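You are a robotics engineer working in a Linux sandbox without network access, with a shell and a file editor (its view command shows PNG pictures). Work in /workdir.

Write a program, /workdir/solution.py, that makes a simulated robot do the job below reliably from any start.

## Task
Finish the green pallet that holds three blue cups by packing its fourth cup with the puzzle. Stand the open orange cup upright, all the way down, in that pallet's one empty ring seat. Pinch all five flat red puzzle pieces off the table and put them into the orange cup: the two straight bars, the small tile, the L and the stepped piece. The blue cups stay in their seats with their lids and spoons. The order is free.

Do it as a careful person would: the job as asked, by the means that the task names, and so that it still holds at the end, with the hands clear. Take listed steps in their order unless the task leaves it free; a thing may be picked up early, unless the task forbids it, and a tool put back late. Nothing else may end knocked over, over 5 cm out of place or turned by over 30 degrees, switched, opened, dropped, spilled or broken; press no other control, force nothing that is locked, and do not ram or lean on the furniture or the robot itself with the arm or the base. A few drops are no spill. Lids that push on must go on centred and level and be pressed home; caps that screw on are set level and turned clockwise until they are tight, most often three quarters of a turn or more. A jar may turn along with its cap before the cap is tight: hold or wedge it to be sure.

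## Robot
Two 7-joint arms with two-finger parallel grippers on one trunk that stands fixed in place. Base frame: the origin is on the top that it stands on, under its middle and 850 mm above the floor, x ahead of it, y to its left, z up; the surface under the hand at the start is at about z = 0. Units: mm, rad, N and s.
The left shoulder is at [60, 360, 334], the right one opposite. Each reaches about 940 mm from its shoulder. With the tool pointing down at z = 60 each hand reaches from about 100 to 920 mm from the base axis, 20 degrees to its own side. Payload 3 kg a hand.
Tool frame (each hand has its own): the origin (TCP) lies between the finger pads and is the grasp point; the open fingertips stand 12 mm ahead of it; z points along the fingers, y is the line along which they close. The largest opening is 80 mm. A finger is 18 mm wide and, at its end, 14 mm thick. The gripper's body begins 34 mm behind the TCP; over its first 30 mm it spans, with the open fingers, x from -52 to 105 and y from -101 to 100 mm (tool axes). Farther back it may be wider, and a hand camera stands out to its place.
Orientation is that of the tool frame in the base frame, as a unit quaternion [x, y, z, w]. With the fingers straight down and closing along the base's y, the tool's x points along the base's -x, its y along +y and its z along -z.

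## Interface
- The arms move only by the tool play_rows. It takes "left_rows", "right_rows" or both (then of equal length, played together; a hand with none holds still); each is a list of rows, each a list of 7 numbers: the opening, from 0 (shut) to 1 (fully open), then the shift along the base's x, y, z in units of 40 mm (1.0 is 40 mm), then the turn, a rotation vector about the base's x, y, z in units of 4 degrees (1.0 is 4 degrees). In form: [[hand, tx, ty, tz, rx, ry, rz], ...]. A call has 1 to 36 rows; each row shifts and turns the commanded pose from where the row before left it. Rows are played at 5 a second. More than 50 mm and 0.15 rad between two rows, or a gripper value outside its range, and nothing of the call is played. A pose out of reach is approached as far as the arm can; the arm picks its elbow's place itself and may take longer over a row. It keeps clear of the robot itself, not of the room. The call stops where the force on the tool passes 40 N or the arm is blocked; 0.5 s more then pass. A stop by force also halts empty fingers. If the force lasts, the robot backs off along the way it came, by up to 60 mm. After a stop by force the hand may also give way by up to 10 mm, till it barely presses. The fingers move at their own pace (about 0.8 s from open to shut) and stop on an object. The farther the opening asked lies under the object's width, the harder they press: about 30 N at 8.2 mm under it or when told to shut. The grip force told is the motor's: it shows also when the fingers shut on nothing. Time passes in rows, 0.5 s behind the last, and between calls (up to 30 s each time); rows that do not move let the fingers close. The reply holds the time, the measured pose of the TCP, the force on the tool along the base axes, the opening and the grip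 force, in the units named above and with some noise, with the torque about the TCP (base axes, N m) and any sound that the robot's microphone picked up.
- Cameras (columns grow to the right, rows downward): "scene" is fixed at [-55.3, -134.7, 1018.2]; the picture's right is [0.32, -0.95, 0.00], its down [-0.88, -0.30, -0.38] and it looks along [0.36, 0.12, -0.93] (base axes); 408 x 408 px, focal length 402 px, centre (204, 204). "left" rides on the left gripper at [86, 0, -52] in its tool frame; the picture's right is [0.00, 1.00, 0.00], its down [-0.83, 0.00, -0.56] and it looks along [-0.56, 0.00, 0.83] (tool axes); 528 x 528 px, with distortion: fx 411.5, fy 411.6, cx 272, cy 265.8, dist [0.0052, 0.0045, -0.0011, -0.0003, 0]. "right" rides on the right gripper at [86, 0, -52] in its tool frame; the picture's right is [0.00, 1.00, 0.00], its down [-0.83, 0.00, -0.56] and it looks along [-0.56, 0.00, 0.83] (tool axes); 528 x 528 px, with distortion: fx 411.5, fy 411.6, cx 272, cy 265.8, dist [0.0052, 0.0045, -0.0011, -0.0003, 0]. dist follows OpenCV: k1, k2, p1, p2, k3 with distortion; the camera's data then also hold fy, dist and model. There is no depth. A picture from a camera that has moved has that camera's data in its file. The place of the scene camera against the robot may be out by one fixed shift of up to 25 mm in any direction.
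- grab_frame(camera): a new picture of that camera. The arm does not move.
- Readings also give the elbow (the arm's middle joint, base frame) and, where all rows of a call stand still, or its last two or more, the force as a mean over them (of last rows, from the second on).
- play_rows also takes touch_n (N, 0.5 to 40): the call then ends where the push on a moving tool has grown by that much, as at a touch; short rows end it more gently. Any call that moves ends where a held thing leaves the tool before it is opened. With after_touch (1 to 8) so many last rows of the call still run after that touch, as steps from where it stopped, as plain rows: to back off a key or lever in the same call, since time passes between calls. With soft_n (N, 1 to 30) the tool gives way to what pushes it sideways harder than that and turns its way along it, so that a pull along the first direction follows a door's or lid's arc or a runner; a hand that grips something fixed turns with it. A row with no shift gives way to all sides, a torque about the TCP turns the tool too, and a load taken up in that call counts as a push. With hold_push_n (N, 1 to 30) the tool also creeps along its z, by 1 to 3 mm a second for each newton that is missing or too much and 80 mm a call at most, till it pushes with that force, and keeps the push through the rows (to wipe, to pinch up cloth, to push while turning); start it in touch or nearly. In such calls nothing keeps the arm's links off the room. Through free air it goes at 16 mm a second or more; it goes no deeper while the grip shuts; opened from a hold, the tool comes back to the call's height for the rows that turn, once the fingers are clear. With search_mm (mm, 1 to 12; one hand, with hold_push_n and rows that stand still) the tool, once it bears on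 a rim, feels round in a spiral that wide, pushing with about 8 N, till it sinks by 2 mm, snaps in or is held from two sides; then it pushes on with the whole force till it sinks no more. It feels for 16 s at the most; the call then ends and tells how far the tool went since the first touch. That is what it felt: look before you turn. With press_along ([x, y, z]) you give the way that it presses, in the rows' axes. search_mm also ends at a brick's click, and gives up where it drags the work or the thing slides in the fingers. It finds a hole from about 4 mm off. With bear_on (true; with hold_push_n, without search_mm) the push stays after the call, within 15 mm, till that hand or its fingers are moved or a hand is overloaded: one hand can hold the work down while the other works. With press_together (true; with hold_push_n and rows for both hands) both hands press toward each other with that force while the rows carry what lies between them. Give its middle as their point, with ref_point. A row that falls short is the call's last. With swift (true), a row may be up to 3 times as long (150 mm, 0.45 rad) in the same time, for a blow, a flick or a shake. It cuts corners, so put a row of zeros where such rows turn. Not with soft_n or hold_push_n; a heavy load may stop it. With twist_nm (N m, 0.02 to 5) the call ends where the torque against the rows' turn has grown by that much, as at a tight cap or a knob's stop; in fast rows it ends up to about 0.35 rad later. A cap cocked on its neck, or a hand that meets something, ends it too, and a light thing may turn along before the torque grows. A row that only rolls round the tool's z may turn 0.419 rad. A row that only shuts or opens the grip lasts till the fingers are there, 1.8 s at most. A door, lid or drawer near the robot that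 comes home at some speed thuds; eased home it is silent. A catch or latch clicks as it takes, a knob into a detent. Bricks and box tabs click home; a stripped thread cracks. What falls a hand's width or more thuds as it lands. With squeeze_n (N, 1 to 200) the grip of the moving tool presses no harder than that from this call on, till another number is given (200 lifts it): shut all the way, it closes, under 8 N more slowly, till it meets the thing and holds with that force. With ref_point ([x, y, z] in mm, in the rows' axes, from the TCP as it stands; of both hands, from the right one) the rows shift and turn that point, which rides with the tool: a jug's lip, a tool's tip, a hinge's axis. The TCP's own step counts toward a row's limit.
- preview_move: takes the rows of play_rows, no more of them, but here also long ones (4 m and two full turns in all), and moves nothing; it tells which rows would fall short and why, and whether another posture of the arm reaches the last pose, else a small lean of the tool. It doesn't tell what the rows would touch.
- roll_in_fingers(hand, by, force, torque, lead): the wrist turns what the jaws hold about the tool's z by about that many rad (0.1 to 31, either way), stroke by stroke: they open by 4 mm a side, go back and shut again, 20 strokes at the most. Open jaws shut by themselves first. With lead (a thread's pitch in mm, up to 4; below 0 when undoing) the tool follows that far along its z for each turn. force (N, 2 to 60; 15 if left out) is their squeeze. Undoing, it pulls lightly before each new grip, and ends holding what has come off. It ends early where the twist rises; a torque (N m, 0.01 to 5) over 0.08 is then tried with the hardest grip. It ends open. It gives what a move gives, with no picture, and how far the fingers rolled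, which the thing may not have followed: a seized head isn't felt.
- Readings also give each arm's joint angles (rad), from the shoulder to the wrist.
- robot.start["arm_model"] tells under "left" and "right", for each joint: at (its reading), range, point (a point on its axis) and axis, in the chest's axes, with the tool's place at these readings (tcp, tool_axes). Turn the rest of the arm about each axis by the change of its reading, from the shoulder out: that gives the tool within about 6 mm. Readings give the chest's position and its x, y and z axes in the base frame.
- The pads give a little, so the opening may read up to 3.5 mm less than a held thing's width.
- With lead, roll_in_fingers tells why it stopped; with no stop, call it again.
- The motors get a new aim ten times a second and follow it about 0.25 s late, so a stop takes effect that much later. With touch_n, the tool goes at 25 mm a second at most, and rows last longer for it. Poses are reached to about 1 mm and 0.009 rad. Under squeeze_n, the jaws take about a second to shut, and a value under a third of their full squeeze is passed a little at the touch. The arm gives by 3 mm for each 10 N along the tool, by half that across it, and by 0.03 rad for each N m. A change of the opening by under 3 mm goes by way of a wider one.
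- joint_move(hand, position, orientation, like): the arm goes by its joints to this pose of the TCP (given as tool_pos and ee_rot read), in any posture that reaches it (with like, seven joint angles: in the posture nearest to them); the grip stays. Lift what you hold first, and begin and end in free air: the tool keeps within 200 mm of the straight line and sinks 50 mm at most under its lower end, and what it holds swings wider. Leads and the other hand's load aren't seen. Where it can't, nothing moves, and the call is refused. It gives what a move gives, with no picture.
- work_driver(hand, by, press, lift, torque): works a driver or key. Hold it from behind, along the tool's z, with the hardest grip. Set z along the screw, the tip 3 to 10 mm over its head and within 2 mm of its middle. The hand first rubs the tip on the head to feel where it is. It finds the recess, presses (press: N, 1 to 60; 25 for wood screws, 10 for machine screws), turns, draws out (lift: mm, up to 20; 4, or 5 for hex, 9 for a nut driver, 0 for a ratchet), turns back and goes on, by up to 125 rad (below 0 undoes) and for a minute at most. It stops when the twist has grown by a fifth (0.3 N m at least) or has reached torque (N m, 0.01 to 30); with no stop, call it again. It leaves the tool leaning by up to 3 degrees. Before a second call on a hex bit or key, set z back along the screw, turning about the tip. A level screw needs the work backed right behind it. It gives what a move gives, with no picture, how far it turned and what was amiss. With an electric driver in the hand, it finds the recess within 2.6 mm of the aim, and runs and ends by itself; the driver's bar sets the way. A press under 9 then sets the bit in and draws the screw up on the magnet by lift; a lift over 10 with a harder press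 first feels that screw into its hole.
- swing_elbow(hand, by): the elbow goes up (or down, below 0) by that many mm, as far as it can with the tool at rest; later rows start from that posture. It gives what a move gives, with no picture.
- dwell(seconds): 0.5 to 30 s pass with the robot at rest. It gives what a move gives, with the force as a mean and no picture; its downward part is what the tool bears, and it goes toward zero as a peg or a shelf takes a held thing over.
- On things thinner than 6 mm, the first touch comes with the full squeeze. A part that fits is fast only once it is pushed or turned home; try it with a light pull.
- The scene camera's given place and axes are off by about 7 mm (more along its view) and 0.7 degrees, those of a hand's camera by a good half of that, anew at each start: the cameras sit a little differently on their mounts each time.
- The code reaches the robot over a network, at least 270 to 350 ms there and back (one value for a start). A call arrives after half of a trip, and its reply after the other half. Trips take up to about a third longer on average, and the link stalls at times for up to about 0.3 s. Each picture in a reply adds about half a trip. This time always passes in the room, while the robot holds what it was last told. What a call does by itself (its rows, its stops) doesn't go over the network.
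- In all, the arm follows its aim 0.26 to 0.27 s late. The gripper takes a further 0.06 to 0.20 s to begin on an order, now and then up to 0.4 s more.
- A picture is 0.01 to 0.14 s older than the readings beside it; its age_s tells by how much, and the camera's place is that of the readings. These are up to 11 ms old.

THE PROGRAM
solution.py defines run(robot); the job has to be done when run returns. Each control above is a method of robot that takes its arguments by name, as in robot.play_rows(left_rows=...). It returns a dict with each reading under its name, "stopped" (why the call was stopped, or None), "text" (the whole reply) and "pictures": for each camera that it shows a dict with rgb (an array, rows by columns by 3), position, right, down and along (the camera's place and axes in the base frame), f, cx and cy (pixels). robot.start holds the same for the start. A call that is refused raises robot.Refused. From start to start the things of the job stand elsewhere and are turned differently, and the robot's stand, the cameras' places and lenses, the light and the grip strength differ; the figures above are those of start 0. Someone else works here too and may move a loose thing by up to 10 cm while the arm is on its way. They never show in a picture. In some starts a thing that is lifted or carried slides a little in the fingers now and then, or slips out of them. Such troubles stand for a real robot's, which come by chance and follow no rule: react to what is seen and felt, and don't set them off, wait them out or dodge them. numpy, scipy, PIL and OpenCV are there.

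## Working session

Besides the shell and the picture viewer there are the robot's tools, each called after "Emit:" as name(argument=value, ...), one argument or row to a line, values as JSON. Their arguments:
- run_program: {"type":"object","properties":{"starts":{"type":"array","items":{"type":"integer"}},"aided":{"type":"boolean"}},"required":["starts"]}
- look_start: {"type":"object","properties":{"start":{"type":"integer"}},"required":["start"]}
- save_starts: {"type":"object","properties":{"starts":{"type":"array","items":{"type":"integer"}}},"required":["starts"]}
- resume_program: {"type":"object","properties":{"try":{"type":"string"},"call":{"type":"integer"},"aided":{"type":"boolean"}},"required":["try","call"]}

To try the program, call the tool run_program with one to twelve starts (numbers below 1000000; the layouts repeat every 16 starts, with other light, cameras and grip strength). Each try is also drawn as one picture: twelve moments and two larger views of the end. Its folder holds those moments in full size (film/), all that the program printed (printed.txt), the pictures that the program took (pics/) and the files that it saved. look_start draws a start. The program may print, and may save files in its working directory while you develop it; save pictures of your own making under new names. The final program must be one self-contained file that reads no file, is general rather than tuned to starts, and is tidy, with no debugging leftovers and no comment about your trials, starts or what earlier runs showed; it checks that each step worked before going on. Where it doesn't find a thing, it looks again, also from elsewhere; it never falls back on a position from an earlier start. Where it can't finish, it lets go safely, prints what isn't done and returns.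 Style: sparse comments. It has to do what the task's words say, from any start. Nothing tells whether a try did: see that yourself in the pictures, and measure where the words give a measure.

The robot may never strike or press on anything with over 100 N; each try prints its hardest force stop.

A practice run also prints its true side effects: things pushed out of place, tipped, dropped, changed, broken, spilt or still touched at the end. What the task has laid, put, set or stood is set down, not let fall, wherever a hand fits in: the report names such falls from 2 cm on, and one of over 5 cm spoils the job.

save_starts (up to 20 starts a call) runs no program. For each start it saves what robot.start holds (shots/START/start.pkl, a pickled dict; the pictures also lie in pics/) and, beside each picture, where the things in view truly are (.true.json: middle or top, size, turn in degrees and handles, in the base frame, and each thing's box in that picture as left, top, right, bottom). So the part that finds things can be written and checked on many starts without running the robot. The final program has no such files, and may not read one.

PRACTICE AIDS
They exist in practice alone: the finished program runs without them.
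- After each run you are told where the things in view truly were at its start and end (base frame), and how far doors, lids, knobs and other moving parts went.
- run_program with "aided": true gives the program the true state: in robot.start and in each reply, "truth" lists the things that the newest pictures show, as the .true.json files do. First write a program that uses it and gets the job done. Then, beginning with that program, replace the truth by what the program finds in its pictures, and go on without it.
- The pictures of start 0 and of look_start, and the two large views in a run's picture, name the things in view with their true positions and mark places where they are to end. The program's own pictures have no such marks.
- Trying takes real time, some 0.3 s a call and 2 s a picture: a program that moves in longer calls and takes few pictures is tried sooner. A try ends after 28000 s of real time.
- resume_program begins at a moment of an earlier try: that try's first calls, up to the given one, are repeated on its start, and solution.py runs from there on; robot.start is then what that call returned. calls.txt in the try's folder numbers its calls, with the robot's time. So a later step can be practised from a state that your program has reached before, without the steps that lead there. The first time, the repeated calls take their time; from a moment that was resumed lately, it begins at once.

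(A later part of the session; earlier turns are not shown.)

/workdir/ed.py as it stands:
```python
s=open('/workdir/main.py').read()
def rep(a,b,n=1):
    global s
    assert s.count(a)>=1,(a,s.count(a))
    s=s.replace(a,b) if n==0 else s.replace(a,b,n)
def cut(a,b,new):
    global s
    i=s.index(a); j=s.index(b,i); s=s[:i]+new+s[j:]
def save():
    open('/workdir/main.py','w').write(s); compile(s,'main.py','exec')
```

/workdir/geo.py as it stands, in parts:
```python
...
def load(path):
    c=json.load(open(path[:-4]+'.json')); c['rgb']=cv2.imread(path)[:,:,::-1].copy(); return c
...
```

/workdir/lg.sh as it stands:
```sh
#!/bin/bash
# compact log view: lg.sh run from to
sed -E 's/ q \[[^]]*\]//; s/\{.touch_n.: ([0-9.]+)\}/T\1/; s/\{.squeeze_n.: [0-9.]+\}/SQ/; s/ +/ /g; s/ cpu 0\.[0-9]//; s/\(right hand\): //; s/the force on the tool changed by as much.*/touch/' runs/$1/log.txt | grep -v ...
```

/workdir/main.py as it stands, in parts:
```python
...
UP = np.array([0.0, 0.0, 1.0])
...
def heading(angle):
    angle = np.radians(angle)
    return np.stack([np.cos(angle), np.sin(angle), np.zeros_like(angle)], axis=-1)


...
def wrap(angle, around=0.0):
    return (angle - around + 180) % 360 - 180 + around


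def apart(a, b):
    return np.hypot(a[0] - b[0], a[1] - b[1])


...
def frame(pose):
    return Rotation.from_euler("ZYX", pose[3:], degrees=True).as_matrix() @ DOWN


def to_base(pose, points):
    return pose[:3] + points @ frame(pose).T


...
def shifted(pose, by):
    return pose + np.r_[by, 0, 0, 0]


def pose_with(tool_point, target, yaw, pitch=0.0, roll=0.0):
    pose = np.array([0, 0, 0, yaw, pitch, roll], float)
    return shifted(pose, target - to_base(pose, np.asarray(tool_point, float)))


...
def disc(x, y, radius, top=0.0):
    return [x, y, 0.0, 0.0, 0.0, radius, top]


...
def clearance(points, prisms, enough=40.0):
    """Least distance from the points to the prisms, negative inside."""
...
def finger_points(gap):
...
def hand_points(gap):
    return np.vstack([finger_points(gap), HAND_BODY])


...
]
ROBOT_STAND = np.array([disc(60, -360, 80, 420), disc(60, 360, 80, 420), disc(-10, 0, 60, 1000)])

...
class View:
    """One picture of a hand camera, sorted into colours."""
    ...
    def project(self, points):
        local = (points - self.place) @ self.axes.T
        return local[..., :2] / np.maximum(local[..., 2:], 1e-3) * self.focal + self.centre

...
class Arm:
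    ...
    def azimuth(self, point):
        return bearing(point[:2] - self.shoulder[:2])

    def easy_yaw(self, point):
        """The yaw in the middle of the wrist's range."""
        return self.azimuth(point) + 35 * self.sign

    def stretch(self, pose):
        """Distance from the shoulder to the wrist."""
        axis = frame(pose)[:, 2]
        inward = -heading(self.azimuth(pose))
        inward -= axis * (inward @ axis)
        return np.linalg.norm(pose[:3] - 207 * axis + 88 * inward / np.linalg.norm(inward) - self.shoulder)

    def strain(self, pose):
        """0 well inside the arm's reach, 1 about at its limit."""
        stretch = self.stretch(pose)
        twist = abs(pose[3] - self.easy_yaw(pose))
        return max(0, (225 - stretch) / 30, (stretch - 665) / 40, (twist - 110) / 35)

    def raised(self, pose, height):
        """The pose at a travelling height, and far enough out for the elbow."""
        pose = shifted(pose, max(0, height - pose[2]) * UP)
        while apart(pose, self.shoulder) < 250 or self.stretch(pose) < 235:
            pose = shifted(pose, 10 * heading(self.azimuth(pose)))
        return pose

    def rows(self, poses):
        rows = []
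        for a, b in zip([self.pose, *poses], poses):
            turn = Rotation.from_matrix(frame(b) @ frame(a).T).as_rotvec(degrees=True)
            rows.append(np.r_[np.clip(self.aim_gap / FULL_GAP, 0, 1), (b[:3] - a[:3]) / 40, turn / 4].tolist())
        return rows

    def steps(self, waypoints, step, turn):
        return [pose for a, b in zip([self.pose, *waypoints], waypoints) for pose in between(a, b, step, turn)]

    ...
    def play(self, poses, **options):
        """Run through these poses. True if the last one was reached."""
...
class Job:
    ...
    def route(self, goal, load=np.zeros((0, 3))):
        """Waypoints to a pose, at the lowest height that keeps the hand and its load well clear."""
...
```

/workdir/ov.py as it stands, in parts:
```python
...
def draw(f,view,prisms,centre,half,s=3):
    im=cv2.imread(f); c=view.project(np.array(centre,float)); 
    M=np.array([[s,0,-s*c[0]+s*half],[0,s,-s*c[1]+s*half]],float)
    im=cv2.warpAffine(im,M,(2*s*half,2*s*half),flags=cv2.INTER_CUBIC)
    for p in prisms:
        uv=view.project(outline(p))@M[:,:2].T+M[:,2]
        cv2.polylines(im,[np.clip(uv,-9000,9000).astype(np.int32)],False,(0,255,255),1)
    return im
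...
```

View /workdir/runs/012_start1/film.png

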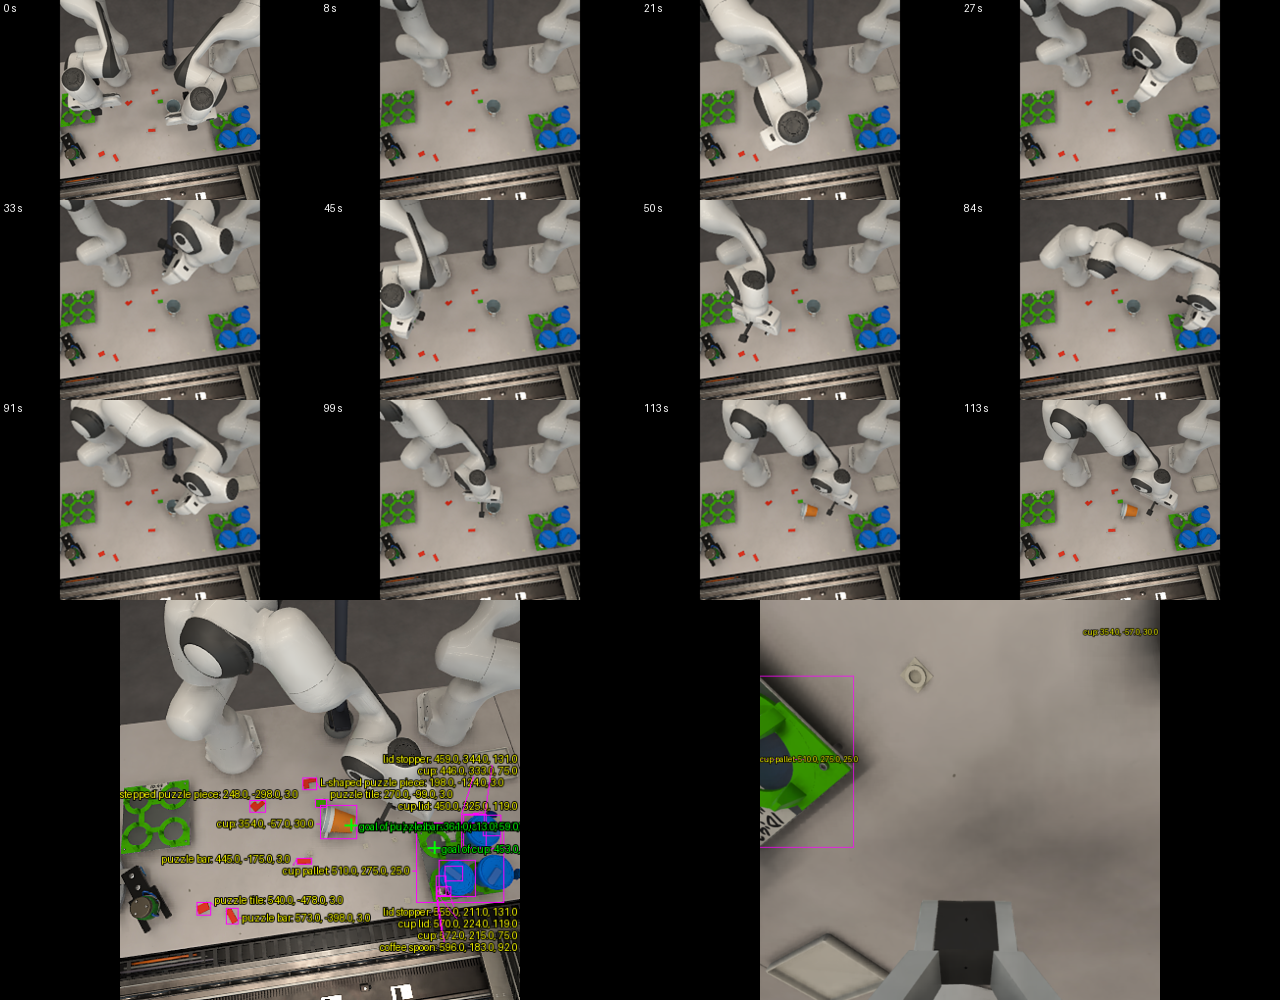

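```bash
cd /workdir && ./lg.sh 012_start5 68 76 170; echo; ./lg.sh 012_start5 119 127 170; echo; for r in 012_start15 011_start10; do echo $r; ./lg.sh $r 0 400 170 | grep -B9 "left the tool" | grep -e play -e Pinch | head -6;  ./lg.sh $r 0 400 170 | grep -A60 "left the tool" | grep -B4 "survey" | grep fit_piece; done; ./lg.sh 012_start12 0 400 200 | grep -B2 -A2 "passed\|40 N\|force on the tool pass"
```

```text
[ 68 173s 273r] grab right
[ 68 173s 273r] held_piece () -> None
[ 68 173s 273r] put_in_cup () -> None cpu 1.2
[ 69 173s 274r] preview every row is in reach
[ 69 173s 274r] choose_pinch () -> (Pinch([ 210.49 -299.69 14.99 13.26 35. 0. ] gap 45.0 w 31.0), ([334.48 185.98 185.47 138.95 0.02 0.04], [330.96 144.36 177.7 127.52 3.
[ 70 181s 278r] play r 26 [ 238.8 -293.2 64.4] [13.2 35.2 -0. ] F [-0.7, 0.4, -0.4] gap 44.8 
[ 71 181s 280r] grab right
[ 71 181s 282r] fit_piece () -> (0.92, Piece(L 195.9 -303.4 0.0 yaw 13.2)) cpu 1.4
[ 72 189s 286r] play r 28 T3.0 [ 210.6 -298.6 15.3] [13.2 35.2 -0. ] F [-1.0, 0.2, 0.3] gap 44.8 STOP stopped in row 24 touch
[ 73 191s 288r] play r 3 SQ [ 210.1 -298.8 16.1] [13.3 35.2 -0.1] F [0.1, 0.3, 1.4] gap 30.3 
[ 74 193s 290r] play r 6 [ 239.1 -292.8 65.1] [13.2 34.9 -0.1] F [0.5, -0.2, -0.7] gap 30.2 
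[ 74 193s 290r] pick_piece () -> [ 210.4 -298.68 16.22 13.28 35.16 -0.06]
[ 74 193s 291r] release_point () -> [0.75 0. 9. ]
[ 75 197s 295r] play r 26 [315.9 2.1 151.9] [40.5 14. 0.3] F [0.2, 1.0, -0.4] gap 0.1 STOP stopped in row 17 the held thing left the tool; the commanded pose is now the m
[ 75 197s 295r] !! put_in_cup a move ended early (stopped in row 17 the held thing left the tool; the commanded pose is now the measured one)
[ 76 199s 296r] play r 4 [326.1 8.3 204.9] [40.5 14. 0.3] F [0.4, -0.8, 0.0] gap 0.1 
[ 76 199s 296r] let_go () -> None

[119 299s 403r] grab right
[119 299s 406r] locate (blue) -> (0.79, 0, [328.14 186.27 -0.02]) cpu 3.2
[119 299s 407r] locate (green) -> (0.54, 0, [ 251.23 -553.79 -0. ]) cpu 1.2
[119 299s 407r] flat_things (red) -> ([ 252.06 -127.34 3. ], [ 19.57 -165.01 3. ])
[119 299s 408r] fit_piece () -> (0.91, Piece(L 249.1 -122.4 0.0 yaw 263.6)) cpu 1.3
[119 299s 410r] fit_piece () -> (0.86, Piece(tile 19.8 -165.0 0.0 yaw 177.1)) cpu 1.2
[119 299s 410r] flat_things (green) -> ([ 147.15 -130.1 3. ])
[119 299s 411r] locate (green) -> (0.87, 1, [ 146.66 -129.77 270.02]) cpu 1.4
[119 299s 411r] fit_piece () -> (0.87, Piece(tile 146.7 -129.8 0.0 yaw 270.0)) cpu 1.4
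[119 299s 411r] survey () -> None cpu 9.5
[120 299s 423r] preview right hand would fall short: row 12, 13, 14, 15, 16, 17 (row 12: the arm would meet the robot's body; short by 38.0 mm and 0.175 rad; no clear pos
[121 299s 426r] preview right hand would fall short: row 12, 13, 14, 15, 16, 17 (row 12: the arm would meet the robot's body; short by 34.0 mm and 0.157 rad; no clear pos
[122 299s 428r] preview right hand would fall short: row 15, 16 (row 15: the arm would meet the robot's body; short by 5.0 mm and 0.0 rad; no clear posture reaches the la
[123 299s 430r] preview right hand would fall short: row 16 (row 16: the arm would meet the robot's body; short by 34.0 mm and 0.0 rad; no clear posture reaches the last 
[124 299s 432r] preview right hand would fall short: row 12, 13, 14, 15, 16, 17 (row 12: the arm would meet the robot's body; short by 17.0 mm and 0.07 rad; no clear post
[125 299s 434r] preview right hand would fall short: row 12, 13, 14, 15, 16, 17 (row 12: the arm would meet the robot's body; short by 35.0 mm and 0.157 rad; no clear pos
[126 299s 435r] preview right hand would fall short: row 15, 16 (row 15: the arm would meet the robot's body; short by 8.0 mm and 0.0 rad; no clear posture reaches the la
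[127 299s 436r] preview right hand would fall short: row 15, 16 (row 15: the arm would meet the robot's body; short by 28.0 mm and 0.0 rad; no clear posture reaches the l
[127 299s 436r] !! choose_pinch the hand cannot get at the tile

012_start15
[ 97 257s 379r] choose_pinch () -> (Pinch([ 361.93 -383.7 12. 60.21 0. 0. ] gap 28.0 w 14.0), ([ 386.02 -361.95 100. -35.07 -0.04 0.01], [ 384.99 -367.78 100. -11.25 -0.0
[ 98 264s 382r] play r 15 [ 360.2 -382.5 63.7] [60.3 -0.3 0.2] F [-0.7, 0.4, -0.1] gap 28.7 
[100 272s 388r] play r 26 T3.0 [ 363. -384.7 12.4] [60.3 -0. -0.2] F [0.6, 0.2, 0.4] gap 28.4 STOP stopped in row 23 touch
[101 273s 390r] play r 3 SQ [ 362.8 -385. 14. ] [60.3 -0.1 0.1] F [0.7, 0.6, 0.7] gap 13.5 
[102 275s 392r] play r 5 [ 363.9 -384.2 64.4] [60.3 -0.1 0.1] F [-0.4, 0.1, 0.3] gap 13.5 
[103 278s 395r] play r 26 [ 397.8 -298.5 115.2] [70.6 0.3 0.2] F [-1.2, -0.5, 0.4] gap 0.0 STOP stopped in row 8 the held thing left the tool; the commanded pose is now t
[135 343s 486r] fit_piece () -> (0.90, Piece(L 379.9 -378.8 0.0 yaw 66.1)) cpu 1.2
[135 343s 487r] fit_piece () -> (0.87, Piece(tile 271.1 -247.2 0.0 yaw 90.0)) cpu 1.0
011_start10
[106 257s 331r] play r 16 [ 506.9 -400.9 63.7] [94.5 -0. 0.2] F [0.9, 0.7, -0.6] gap 31.4 
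[108 264s 339r] play r 20 T3.0 [ 507.8 -400.9 12.3] [94.5 -0. 0.2] F [-0.9, 1.3, 0.5] gap 31.4 STOP stopped in row 19 touch
[109 265s 340r] play r 2 [ 507.9 -401.1 12.3] [94.5 -0. 0.2] F [-0.2, 1.0, 0.2] gap 31.4 
[110 267s 342r] play r 3 SQ [ 507.8 -401.2 13.4] [94.5 -0. 0.2] F [-0.6, -0.1, 0.0] gap 16.4 
[111 269s 344r] play r 5 [ 508.6 -402.4 64. ] [94.5 0.2 0. ] F [0.4, 0.5, 0.1] gap 16.4 
[112 274s 349r] play r 30 [476.3 -97.6 146.9] [118.4 0.3 0.2] F [0.3, 0.0, -0.1] gap 0.1 STOP stopped in row 19 the held thing left the tool; the commanded pose is now th
[132 307s 394r] fit_piece () -> (0.89, Piece(bar 494.5 -178.1 0.0 yaw 279.5)) cpu 1.2
[132 307s 396r] fit_piece () -> (0.86, Piece(tile 270.2 -192.6 0.0 yaw 270.0)) cpu 1.1
[ 55 135s 242r] grab right
[ 55 135s 245r] fit_piece () -> (0.87, Piece(tile 286.8 -173.1 0.0 yaw 285.2)) cpu 1.5
[ 56 142s 249r] play r 27 T3.0 [ 287. -172.3 13.5] [105.3 9. 0.1] F [-0.7, 0.5, -0.4] gap 37.8 STOP stopped in row 23 the force on the tool passed its limit at 40 N (the readings are from after the st
[ 57 144s 251r] play r 3 SQ [ 287.2 -172.2 14.6] [105.3 9. 0.1] F [-0.2, -0.3, 1.0] gap 22.9 
[ 58 146s 253r] play r 5 [ 285.2 -163.9 66.1] [105.3 9. 0.1] F [-0.2, 0.5, -0.3] gap 22.9 
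--
[ 79 201s 311r] grab right
[ 79 201s 313r] fit_piece () -> (0.83, Piece(L 290.6 -444.6 0.0 yaw 39.3)) cpu 1.6
[ 80 209s 317r] play r 28 T3.0 [ 289.8 -457. 15.3] [41. 26.8 0.3] F [0.4, 0.3, -0.5] gap 27.9 STOP stopped in row 24 the force on the tool passed its limit at 40 N (the readings are from after the sto
[ 81 210s 319r] play r 3 SQ [ 289.7 -457.2 16.4] [41. 26.8 0.3] F [-0.2, 0.7, 0.0] gap 13.4 
[ 82 212s 322r] play r 6 [ 307.8 -442.2 66.7] [41. 26.8 0.3] F [0.8, -0.2, 0.8] gap 13.4 
```

View /workdir/runs/012_start5/film.png

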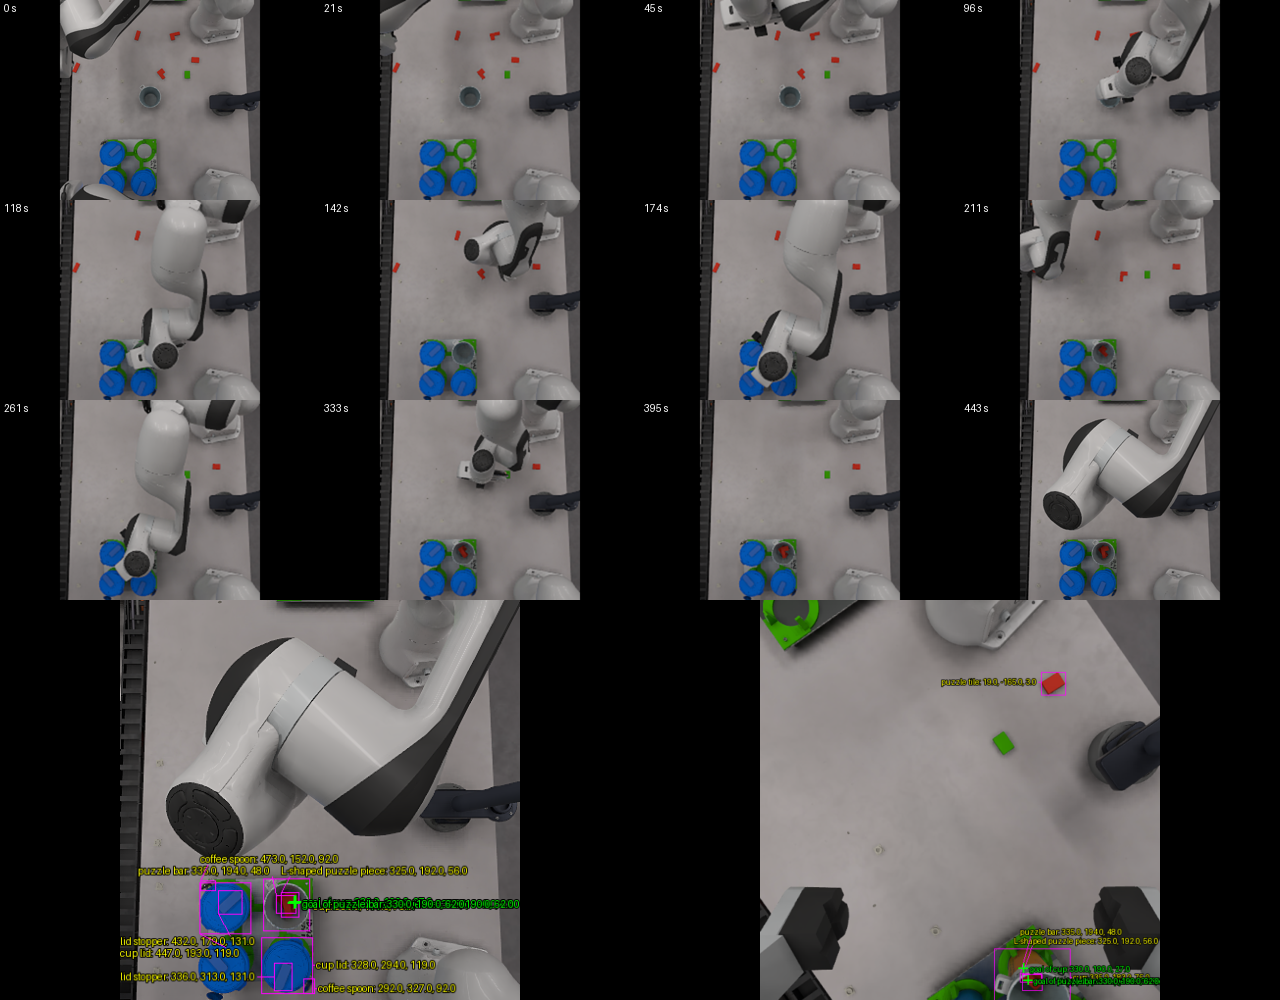

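```bash
cd /workdir && cat > t2.py <<'E'
import json,glob,numpy as np,os
P={}
for d in sorted(glob.glob('shots/*'),key=lambda s:int(s.split('/')[1])):
    s=int(d.split('/')[1]); L={}
    for f in glob.glob(d+'/pics/*.true.json'):
        j=json.load(open(f))
        for t in (j if isinstance(j,list) else j.get('things',j)):
            m=t.get('middle') or t.get('top')
            L[(t['name'],round(m[0]),round(m[1]))]=t
    P[s]=L
for s,L in P.items():
    if s>15: continue
    print(s,' '.join('%s(%d,%d|r%d)'%(n.replace('puzzle ','').replace(' piece','')[:4],x,y,np.hypot(x-60,y+360)) for (n,x,y),t in sorted(L.items()) if 'puzzle' in n or (n=='cup' and t['middle'][2]<60)))
E
python3 t2.py; cat kin0.py | head -60; python3 -c "
import pickle
s=pickle.load(open('shots/5/start.pkl','rb'));print(s['arm_model']['right'])"
```

```text
import numpy as np
from scipy.spatial.transform import Rotation as Rot

def spin(axis, ang):
    return Rot.from_rotvec(np.multiply.outer(ang, axis)).as_matrix()

def unit(v):
    v = np.asarray(v, float)
    return v / np.linalg.norm(v, axis=-1, keepdims=True)

class Chain:
    def __init__(s, m, chest):
        s.at = np.array(m['at']); s.lo, s.hi = np.array(m['range']).T
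        s.pt = np.array(m['point']) + chest; s.ax = unit(m['axis'])
        s.tcp = np.array(m['tcp']) + chest; s.R0 = Rot.from_matrix(np.array(m['tool_axes']).T).as_matrix()
    def fk(s, q):
        R = np.eye(3); t = np.zeros(3); P = []; A = []
        for i in range(7):
            P.append(R @ s.pt[i] + t); A.append(R @ s.ax[i])
            Ri = spin(s.ax[i], q[i] - s.at[i])
            t = t + R @ (s.pt[i] - Ri @ s.pt[i]); R = R @ Ri
        return R @ s.tcp + t, R @ s.R0, np.array(P), np.array(A)
    def ik(s, p, R, q, fix=None, it=60):
        q = np.array(q, float)
        free = [i for i in range(7) if i != fix]
        for _ in range(it):
            p1, R1, P, A = s.fk(q)
            e = np.r_[(p - p1) / 300, Rot.from_matrix(R @ R1.T).as_rotvec()]
            if np.abs(e).max() < 1e-4: return q
            J = np.vstack([np.cross(A, p1 - P).T / 300, A.T])[:, free]
            d = J.T @ np.linalg.solve(J @ J.T + 1e-4 * np.eye(6), e)
            q[free] += d * min(1, 0.4 / np.abs(d).max())
        return None
{'at': [0.32271, -0.0576, 0.09861, 2.16351, 0.00663, 1.0355, 0.41818], 'range': [[-2.86234, 2.86234], [-1.72788, 1.72788], [-2.86234, 2.86234], [0.10472, 3.03687], [-2.86234, 2.86234], [-0.57596, 3.12414], [-3.64774, 2.07694]], 'point': [[60.0, -360.0, 0.0], [60.0, -360.0, 0.0], [42.7, -365.8, 315.5], [117.9, -332.1, 320.2], [458.0, -180.4, 195.4], [458.0, -180.4, 195.4], [538.4, -144.7, 88.4]], 'axis': [[0.0, 0.0, 1.0], [-0.3172, 0.9484, 0.0], [-0.0547, -0.0183, 0.9983], [-0.4089, 0.9126, -0.0057], [0.7861, 0.3491, -0.51], [-0.4059, 0.9139, 0.0], [0.0001, 0.0, -1.0]], 'slides': [False, False, False, False, False, False, False], 'tcp': [538.4, -144.7, -11.6], 'tool_axes': [[-1.0, 0.0002, -0.0001], [0.0002, 1.0, 0.0], [0.0001, 0.0, -1.0]]}Traceback (most recent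 call last):
  File "/workdir/t2.py", line 9, in <module>
    L[(t['name'],round(m[0]),round(m[1]))]=t
                       ~^^^
TypeError: 'NoneType' object is not subscriptable
```

```bash
cd /workdir && sed -i "s/            L\[(t/            if m: L[(t/" t2.py && python3 t2.py
```

```text
0 
1 
2 
3 
4 
5 
6 
7 
8 
9 
10 
11 
12 
13 
14 
15 
```

```bash
cd /workdir && ls shots/5 shots/5/pics; head -c 900 shots/5/pics/*scene*.true.json
```

```text
shots/5:
pics
start.pkl

shots/5/pics:
000_left.json
000_left.png
000_left.true.json
000_right.json
000_right.png
000_right.true.json
000_scene.json
000_scene.png
000_scene.true.json
{"time_s": 0.0, "things": [{"name": "cup", "centre": [310.0, -30.0, 48.0], "size": [99.0, 82.0, 95.0], "yaw": -52.0, "tilt": 0, "foot_top_z": [0.0, 95.0], "box": [161, 173, 206, 220]}, {"name": "loaded pallet front right seat", "top": [330.0, 190.0, 27.0], "size": [59.0, 59.0], "yaw": -90.0}, {"name": "L-shaped puzzle piece", "centre": [195.0, -303.0, 3.0], "size": [45.0, 31.0, 6.0], "yaw": 13.0, "tilt": 0, "foot_top_z": [0.0, 6.0], "box": [224, 64, 245, 83]}, {"name": "stepped puzzle piece", "centre": [254.0, -134.0, 3.0], "size": [42.0, 29.0, 6.0], "yaw": -53.0, "tilt": 0, "foot_top_z": [0.0, 6.0], "box": [198, 139, 215, 162]}, {"name": "puzzle tile", "centre": [110.0, -195.0, 3.0], "size": [34.0, 24.0, 6.0], "yaw": 175.0, "tilt": 0, "foot_top_z": [0.0, 6.0], "box": [268, 116, 284, 129]}, {"name": "puzzle bar", "centre": [624.0, -163.0, 3.0], "size": [43.0, 17.0, 6.0], "yaw": -114.0, "
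```

```bash
cd /workdir && sed -i "s/t.get('middle') or t.get('top')/t.get('centre')/; s/t\['middle'\]/t['centre']/" t2.py && python3 t2.py
```

```text
0 L-sh(339,-80|r395) cup(215,-57|r340) bar(497,-67|r526) bar(562,-218|r521) tile(336,-237|r302) tile(378,-284|r326) step(397,-428|r343)
1 L-sh(198,-124|r273) cup(349,-34|r435) bar(445,-175|r427) bar(573,-398|r514) tile(270,-99|r334) tile(540,-478|r494) step(248,-298|r197)
2 L-sh(376,-303|r321) cup(411,-6|r498) bar(386,-420|r331) bar(409,-185|r390) tile(577,-353|r517) step(203,-235|r189)
3 L-sh(429,-175|r412) cup(361,-57|r427) bar(367,-207|r343) bar(464,-402|r406) tile(389,-439|r338) step(567,-439|r513)
4 L-sh(261,-169|r277) cup(440,-63|r482) bar(465,-547|r446) bar(535,-541|r508) tile(244,-458|r208) step(626,-584|r608)
5 L-sh(195,-303|r146) cup(310,-30|r414) bar(361,-306|r305) bar(624,-163|r597) tile(110,-195|r172) step(254,-134|r297)
6 L-sh(370,-383|r310) cup(404,-40|r469) bar(509,-437|r455) bar(571,-142|r555) tile(587,-335|r527) step(293,-297|r241)
7 L-sh(198,-333|r140) cup(298,26|r453) bar(486,-234|r444) bar(564,-24|r605) tile(316,-359|r256) step(566,-285|r511)
8 L-sh(527,-392|r468) cup(340,-17|r442) bar(444,-333|r384) bar(530,-289|r475) tile(393,-402|r335) step(398,-217|r367)
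9 L-sh(373,-283|r322) cup(229,-54|r349) bar(384,-208|r357) bar(446,-88|r472) tile(346,-601|r374) step(542,-425|r486)
10 L-sh(569,-245|r521) cup(278,-89|r347) bar(508,-402|r449) bar(513,-166|r492) tile(285,-359|r225) step(516,-327|r457)
11 L-sh(509,-158|r492) cup(342,-169|r340) bar(420,-249|r376) bar(556,-374|r496) tile(255,-285|r208) step(664,-660|r674)
12 L-sh(291,-444|r245) cup(307,7|r442) bar(278,-252|r243) bar(492,-181|r467) step(540,-466|r491)
13 L-sh(329,-321|r271) cup(278,-65|r366) bar(381,-296|r327) bar(455,-474|r411) tile(528,-280|r474) step(470,-405|r412)
14 L-sh(186,-181|r218) cup(392,98|r565) bar(452,-381|r392) bar(604,-430|r548) tile(450,-156|r440) step(338,-107|r375)
15 L-sh(409,-346|r349) cup(280,-95|r344) bar(470,-307|r413) bar(576,-265|r524) tile(594,-556|r568) step(430,-719|r515)
```

```bash
cd /workdir && cat ov.py | head -40; cat geo.py | head -30; cat t_off.py | head -40; ls runs/012_start5/pics | grep -v json | tail -30 | tr '\n' ' '
```

```text
import sys, glob, cv2, numpy as np
exec(open('main.py').read())
from geo import load
def outline(p):
    x,y,a,hx,hy,r,top=p
    if r>0: pts=circle(r,0,48)[:,:2]
    else: pts=np.array([(hx*u,hy*v) for u,v in ((1,1),(1,-1),(-1,-1),(-1,1))])
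    pts=np.vstack([np.linspace(pts[i],pts[(i+1)%len(pts)],2 if r else 40) for i in range(len(pts))])
    return np.c_[turned(pts,a)+[x,y],np.full(len(pts),top)]
def draw(f,view,prisms,centre,half,s=3):
    im=cv2.imread(f); c=view.project(np.array(centre,float)); 
    M=np.array([[s,0,-s*c[0]+s*half],[0,s,-s*c[1]+s*half]],float)
    im=cv2.warpAffine(im,M,(2*s*half,2*s*half),flags=cv2.INTER_CUBIC)
    for p in prisms:
        uv=view.project(outline(p))@M[:,:2].T+M[:,2]
        cv2.polylines(im,[np.clip(uv,-9000,9000).astype(np.int32)],False,(0,255,255),1)
    return im
if __name__=='__main__':
    fs=sorted(glob.glob('runs/010_start4/pics/*right.png'))[1:]
    views=[View(load(f),80,np.zeros(6)) for f in fs]; m=fit_mount(views)
    for v in views: v.remount(m)
    st=laid(STATION,523.74,-608.72,0); pal=laid(PALLET,251.26,-603.73,0)
    P=np.vstack([st,pal])
    ims=[draw(fs[i],views[i],P,c,130,3) for i,c in ((1,(510,-660,49)),(10,(500,-620,49)),(9,(490,-620,49)),(0,(250,-600,30)))]
    cv2.imwrite('tmp/o.png',np.vstack([np.hstack(ims[:2]),np.hstack(ims[2:])]))
import json, cv2, numpy as np
def load(path):
    c=json.load(open(path[:-4]+'.json')); c['rgb']=cv2.imread(path)[:,:,::-1].copy(); return c
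def KD(c):
    return np.array([[c['f'],0,c['cx']],[0,c.get('fy',c['f']),c['cy']],[0,0,1.]]), np.array(c.get('dist',[0]*5),float)
def RC(c):
    R=np.array([c['right'],c['down'],c['along']],float); u,s,v=np.linalg.svd(R); return u@v
def proj(c,P):
    K,D=KD(c); R=RC(c); Q=(np.asarray(P,float).reshape(-1,3)-c['position'])@R.T
    return cv2.projectPoints(Q,np.zeros(3),np.zeros(3),K,D)[0].reshape(-1,2)
def ray(c,uv):
    K,D=KD(c); n=cv2.undistortPoints(np.asarray(uv,float).reshape(-1,1,2),K,D).reshape(-1,2)
    return np.c_[n,np.ones(len(n))]@RC(c)
def hit(c,uv,z):
    d=ray(c,uv); p=np.array(c['position']); return p+d*((z-p[2])/d[:,2])[:,None]
def planeview(c,o,ex,ey,xr,yr,s=4,grid=10):
    xs=np.arange(xr[0],xr[1],1/s); ys=np.arange(yr[0],yr[1],1/s)
    X,Y=np.meshgrid(xs,ys); P=np.array(o,float)+X[...,None]*np.array(ex)+Y[...,None]*np.array(ey)
    uv=proj(c,P).reshape(*X.shape,2).astype(np.float32)-0.5
    im=cv2.remap(c['rgb'][:,:,::-1].copy(),uv[...,0],uv[...,1],cv2.INTER_CUBIC)
    if grid:
        ov=im.copy()
        for x in range(int(np.ceil(xr[0]/grid))*grid,int(xr[1]),grid):
            u=int((x-xr[0])*s); cv2.line(ov,(u,0),(u,len(ys)),(0,255,255),1); cv2.putText(im,str(x),(u+1,10),0,0.35,(0,0,255),1); cv2.putText(ov,str(x),(u+1,10),0,0.35,(0,0,255),1)
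        for y in range(int(np.ceil(yr[0]/grid))*grid,int(yr[1]),grid):
            v=int((y-yr[0])*s); cv2.line(ov,(0,v),(len(xs),v),(0,255,255),1); cv2.putText(im,str(y),(1,v-1),0,0.35,(0,0,255),1); cv2.putText(ov,str(y),(1,v-1),0,0.35,(0,0,255),1)
        im=cv2.addWeighted(im,0.75,ov,0.25,0)
    return im
import sys, glob, json, cv2, numpy as np, time
exec(open('main.py').read())
from geo import load
np.set_printoptions(precision=1, suppress=True, linewidth=200)
_l=locate
def locate(v,c,*a):
    r=_l(v,c,*a)
    if c in('black','blue') or a[1][2]>20: print('  loc',c,round(r[0],2),r[1],r[2])
    return r
_r=fit_rim
def fit_rim(*a,**k):
    r=_r(*a,**k); print('  rim %.2f'%r[0],r[1][:2],end=''); return r
for d in sys.argv[1:]:
    print('==',d)
    views=[View(load(f),80,np.zeros(6)) for f in sorted(glob.glob(d+'/pics/*right.png'))[1:13]]
    m=fit_mount(views); print(m)
    for v in views: v.remount(m)
    class R: start={'right_finger_gap':80,'right_ee_rot':[0,1,0,0],'right_tool_pos':[400,-400,300]}
    j=Job(R); j.calibrated=True; j.sweep=lambda p: views
    t=time.time(); j.survey(False); print('\n',j.cup,'t %.1f'%(time.time()-t))
    print('; '.join('%s %s'%(q.shape.name,np.array(q[1:])) for q in j.pieces+j.strays))
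128_right.png 131_right.png 133_right.png 135_right.png 137_right.png 139_right.png 142_right.png 144_right.png 146_right.png 158_right.png 164_right.png 168_right.png 172_right.png 174_right.png 176_right.png 178_right.png 181_right.png 183_right.png 185_right.png 187_right.png 189_right.png 200_right.png 202_right.png 204_right.png 206_right.png 209_right.png 211_right.png 213_right.png 215_right.png 217_right.png 
```

```bash
cd /workdir && cat > t3.py <<'E'
import glob,cv2,numpy as np
exec(open('ov.py').read().split("if __name__")[0])
ims=[]
P=np.array([disc(-10,0,60,0),disc(-10,0,50,30),disc(-10,0,25,100),disc(-10,0,25,200),disc(60,-360,80,0),disc(60,-360,60,140)])
for f in sorted(glob.glob('runs/012_start5/pics/*right.png')):
    v=View(load(f),80,np.zeros(6))
    for c in ((-10,0,40),(60,-360,40)):
        uv=v.project(np.array(c,float))
        if 30<uv[0]<500 and 20<uv[1]<420: ims.append((c[0],f,v,c))
seen=set();out=[]
for k,f,v,c in sorted(ims,key=lambda e:e[:2]):
    key=(k,tuple((v.place/40).round()))
    if key in seen: continue
    seen.add(key); print(f,c,v.place.round()); out.append(draw(f,v,P,c,110,2))
out=out[:6]
while len(out)%3: out.append(out[0]*0)
cv2.imwrite('tmp/a.png',np.vstack([np.hstack(out[i:i+3]) for i in range(0,len(out),3)]))
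E
python3 t3.py
```

```text
runs/012_start5/pics/005_right.png (-10, 0, 40) [251. -90. 540.]
runs/012_start5/pics/128_right.png (-10, 0, 40) [250. -91. 542.]
```

View /workdir/tmp/a.png

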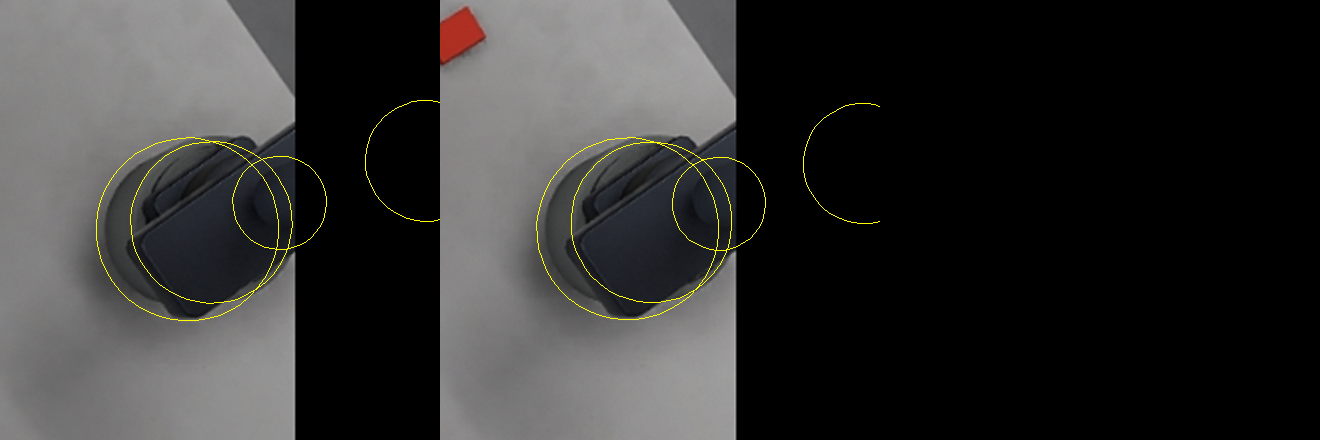

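```bash
cd /workdir && cp main.py tmp/main_v012.py && cat > tmp/p1.py <<'E'
exec(open('/workdir/ed.py').read())
rep('''ROBOT_STAND = np.array([disc(60, -360, 80, 420), disc(60, 360, 80, 420), disc(-10, 0, 60, 1000)])''',
'''ROBOT_STAND = np.array([disc(60, -360, 80, 420), disc(60, 360, 80, 420), disc(-10, 0, 60, 150), disc(-10, 0, 35, 1000)])''')
cut('''    def easy_yaw(self''','''    def rows(self''','''    def easy_yaw(self, point):
        """The yaw in the middle of the wrist's range."""
        return self.azimuth(point) + 35 * self.sign

    def stretch(self, pose):
        """Distance from the shoulder to the last joint but two."""
        axis, wrist = frame(pose)[:, 2], wrist_of(pose)
        inward = -heading(self.azimuth(wrist))
        inward -= axis * (inward @ axis)
        return np.linalg.norm(wrist + 88 * inward / np.linalg.norm(inward) - self.shoulder)

    def strain(self, pose):
        """0 well inside the arm's reach, 1 about at its limit."""
        stretch = self.stretch(pose)
        twist = abs(pose[3] - self.easy_yaw(wrist_of(pose)))
        return max(0, (225 - stretch) / 30, (stretch - 665) / 40, (twist - 110) / 35)

    def raised(self, pose, height):
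        """The pose at a travelling height, and far enough out for the elbow."""
        pose = shifted(pose, max(0, height - pose[2]) * UP)
        outward = heading(np.clip(self.azimuth(wrist_of(pose)), -50, 50))
        while apart(pose, self.shoulder) < 250 or self.stretch(pose) < 235:
            pose = shifted(pose, 10 * outward)
        return pose

''')
rep('''def pose_with(''','''def wrist_of(pose):
    return to_base(pose, -207 * UP)


def pose_with(''')
save()
E
python3 tmp/p1.py
cat > e5.py <<'E'


import os, re, json
def run(robot):
    n=int(re.search(r'start(\d+)',os.getcwd()).group(1)) if re.search(r'start(\d+)',os.getcwd()) else -1
    print(os.getcwd(), n)
    job=Job(robot); arm=job.arm
    left = Arm(robot, "left")
    left.play(left.steps([shifted(left.pose, 60 * UP), np.array([260.0, 380, 560, 0, 0, 0])], 45, 8))
    arm.play(arm.steps([np.array([350.,-100,300,60,0,0])],45,8))
    spots=[(r,az) for az in (-70,-20,25,65,85,102,120) for r in (110,135,165,200)]
    key=round(robot.start['right_tool_pos'][0],1)
    keys=json.loads('@KEYS@'); n=int(np.argmin([abs(k-key) for k in keys]))
    for r,az in spots[n::len(keys)]:
        spot=np.array([60,-360,0.])+r*heading(az)
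        for off,pitch in [(o,p) for o in (-120,-90,-60,-30,0,30,60,90) for p in (20,35,48)]+[(o,-25) for o in (90,120,150,180,-150)]:
            pose=pose_with([-9*np.sin(np.radians(pitch)),0,9.5],spot,0,pitch); 
            yaw=az+off
            pose=pose_with([-9*np.sin(np.radians(pitch)),0,9.5],spot,yaw,pitch); pose[3]=wrap(yaw,arm.easy_yaw(wrist_of(pose)))
            pose[2]-=to_base(pose,finger_points(35))[:,2].min()
            hover=shifted(pose,-52*frame(pose)[:,2]+12*np.sin(np.radians(pitch))*UP)
            st=max(arm.strain(pose),arm.strain(hover)); room=clearance(to_base(pose,hand_points(35)),ROBOT_STAND)
            if st>2.5 or room<-25: continue
            arm.aim_gap=35
            poses=arm.steps(job.route(hover)+[pose],1000,60)
            poses=[poses[i] for i in np.unique(np.linspace(0,len(poses)-1,36).round().astype(int))]
            t=robot.preview_move(right_rows=arm.rows(poses))['text']
            open('scan.txt','a').write(json.dumps([r,az,off,pitch,round(st,2),round(arm.stretch(pose)),round(room),len(poses),t])+'\n')
E
python3 - <<'E'
import pickle,json
k=[round(pickle.load(open('/workdir/shots/%d/start.pkl'%s,'rb'))['right_tool_pos'][0],1) for s in (0,1,2,3,4,5,7)]
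print(k)
s=open('/workdir/e5.py').read().replace('@KEYS@',json.dumps(k)); open('/workdir/e5.py','w').write(s)
E
cat mk.sh; ./mk.sh main.py e5.py
```

```text
[397.1, 370.6, 410.5, 465.2, 409.6, 538.4, 466.7]
#!/bin/bash
cat "$@" > /workdir/solution.py
```

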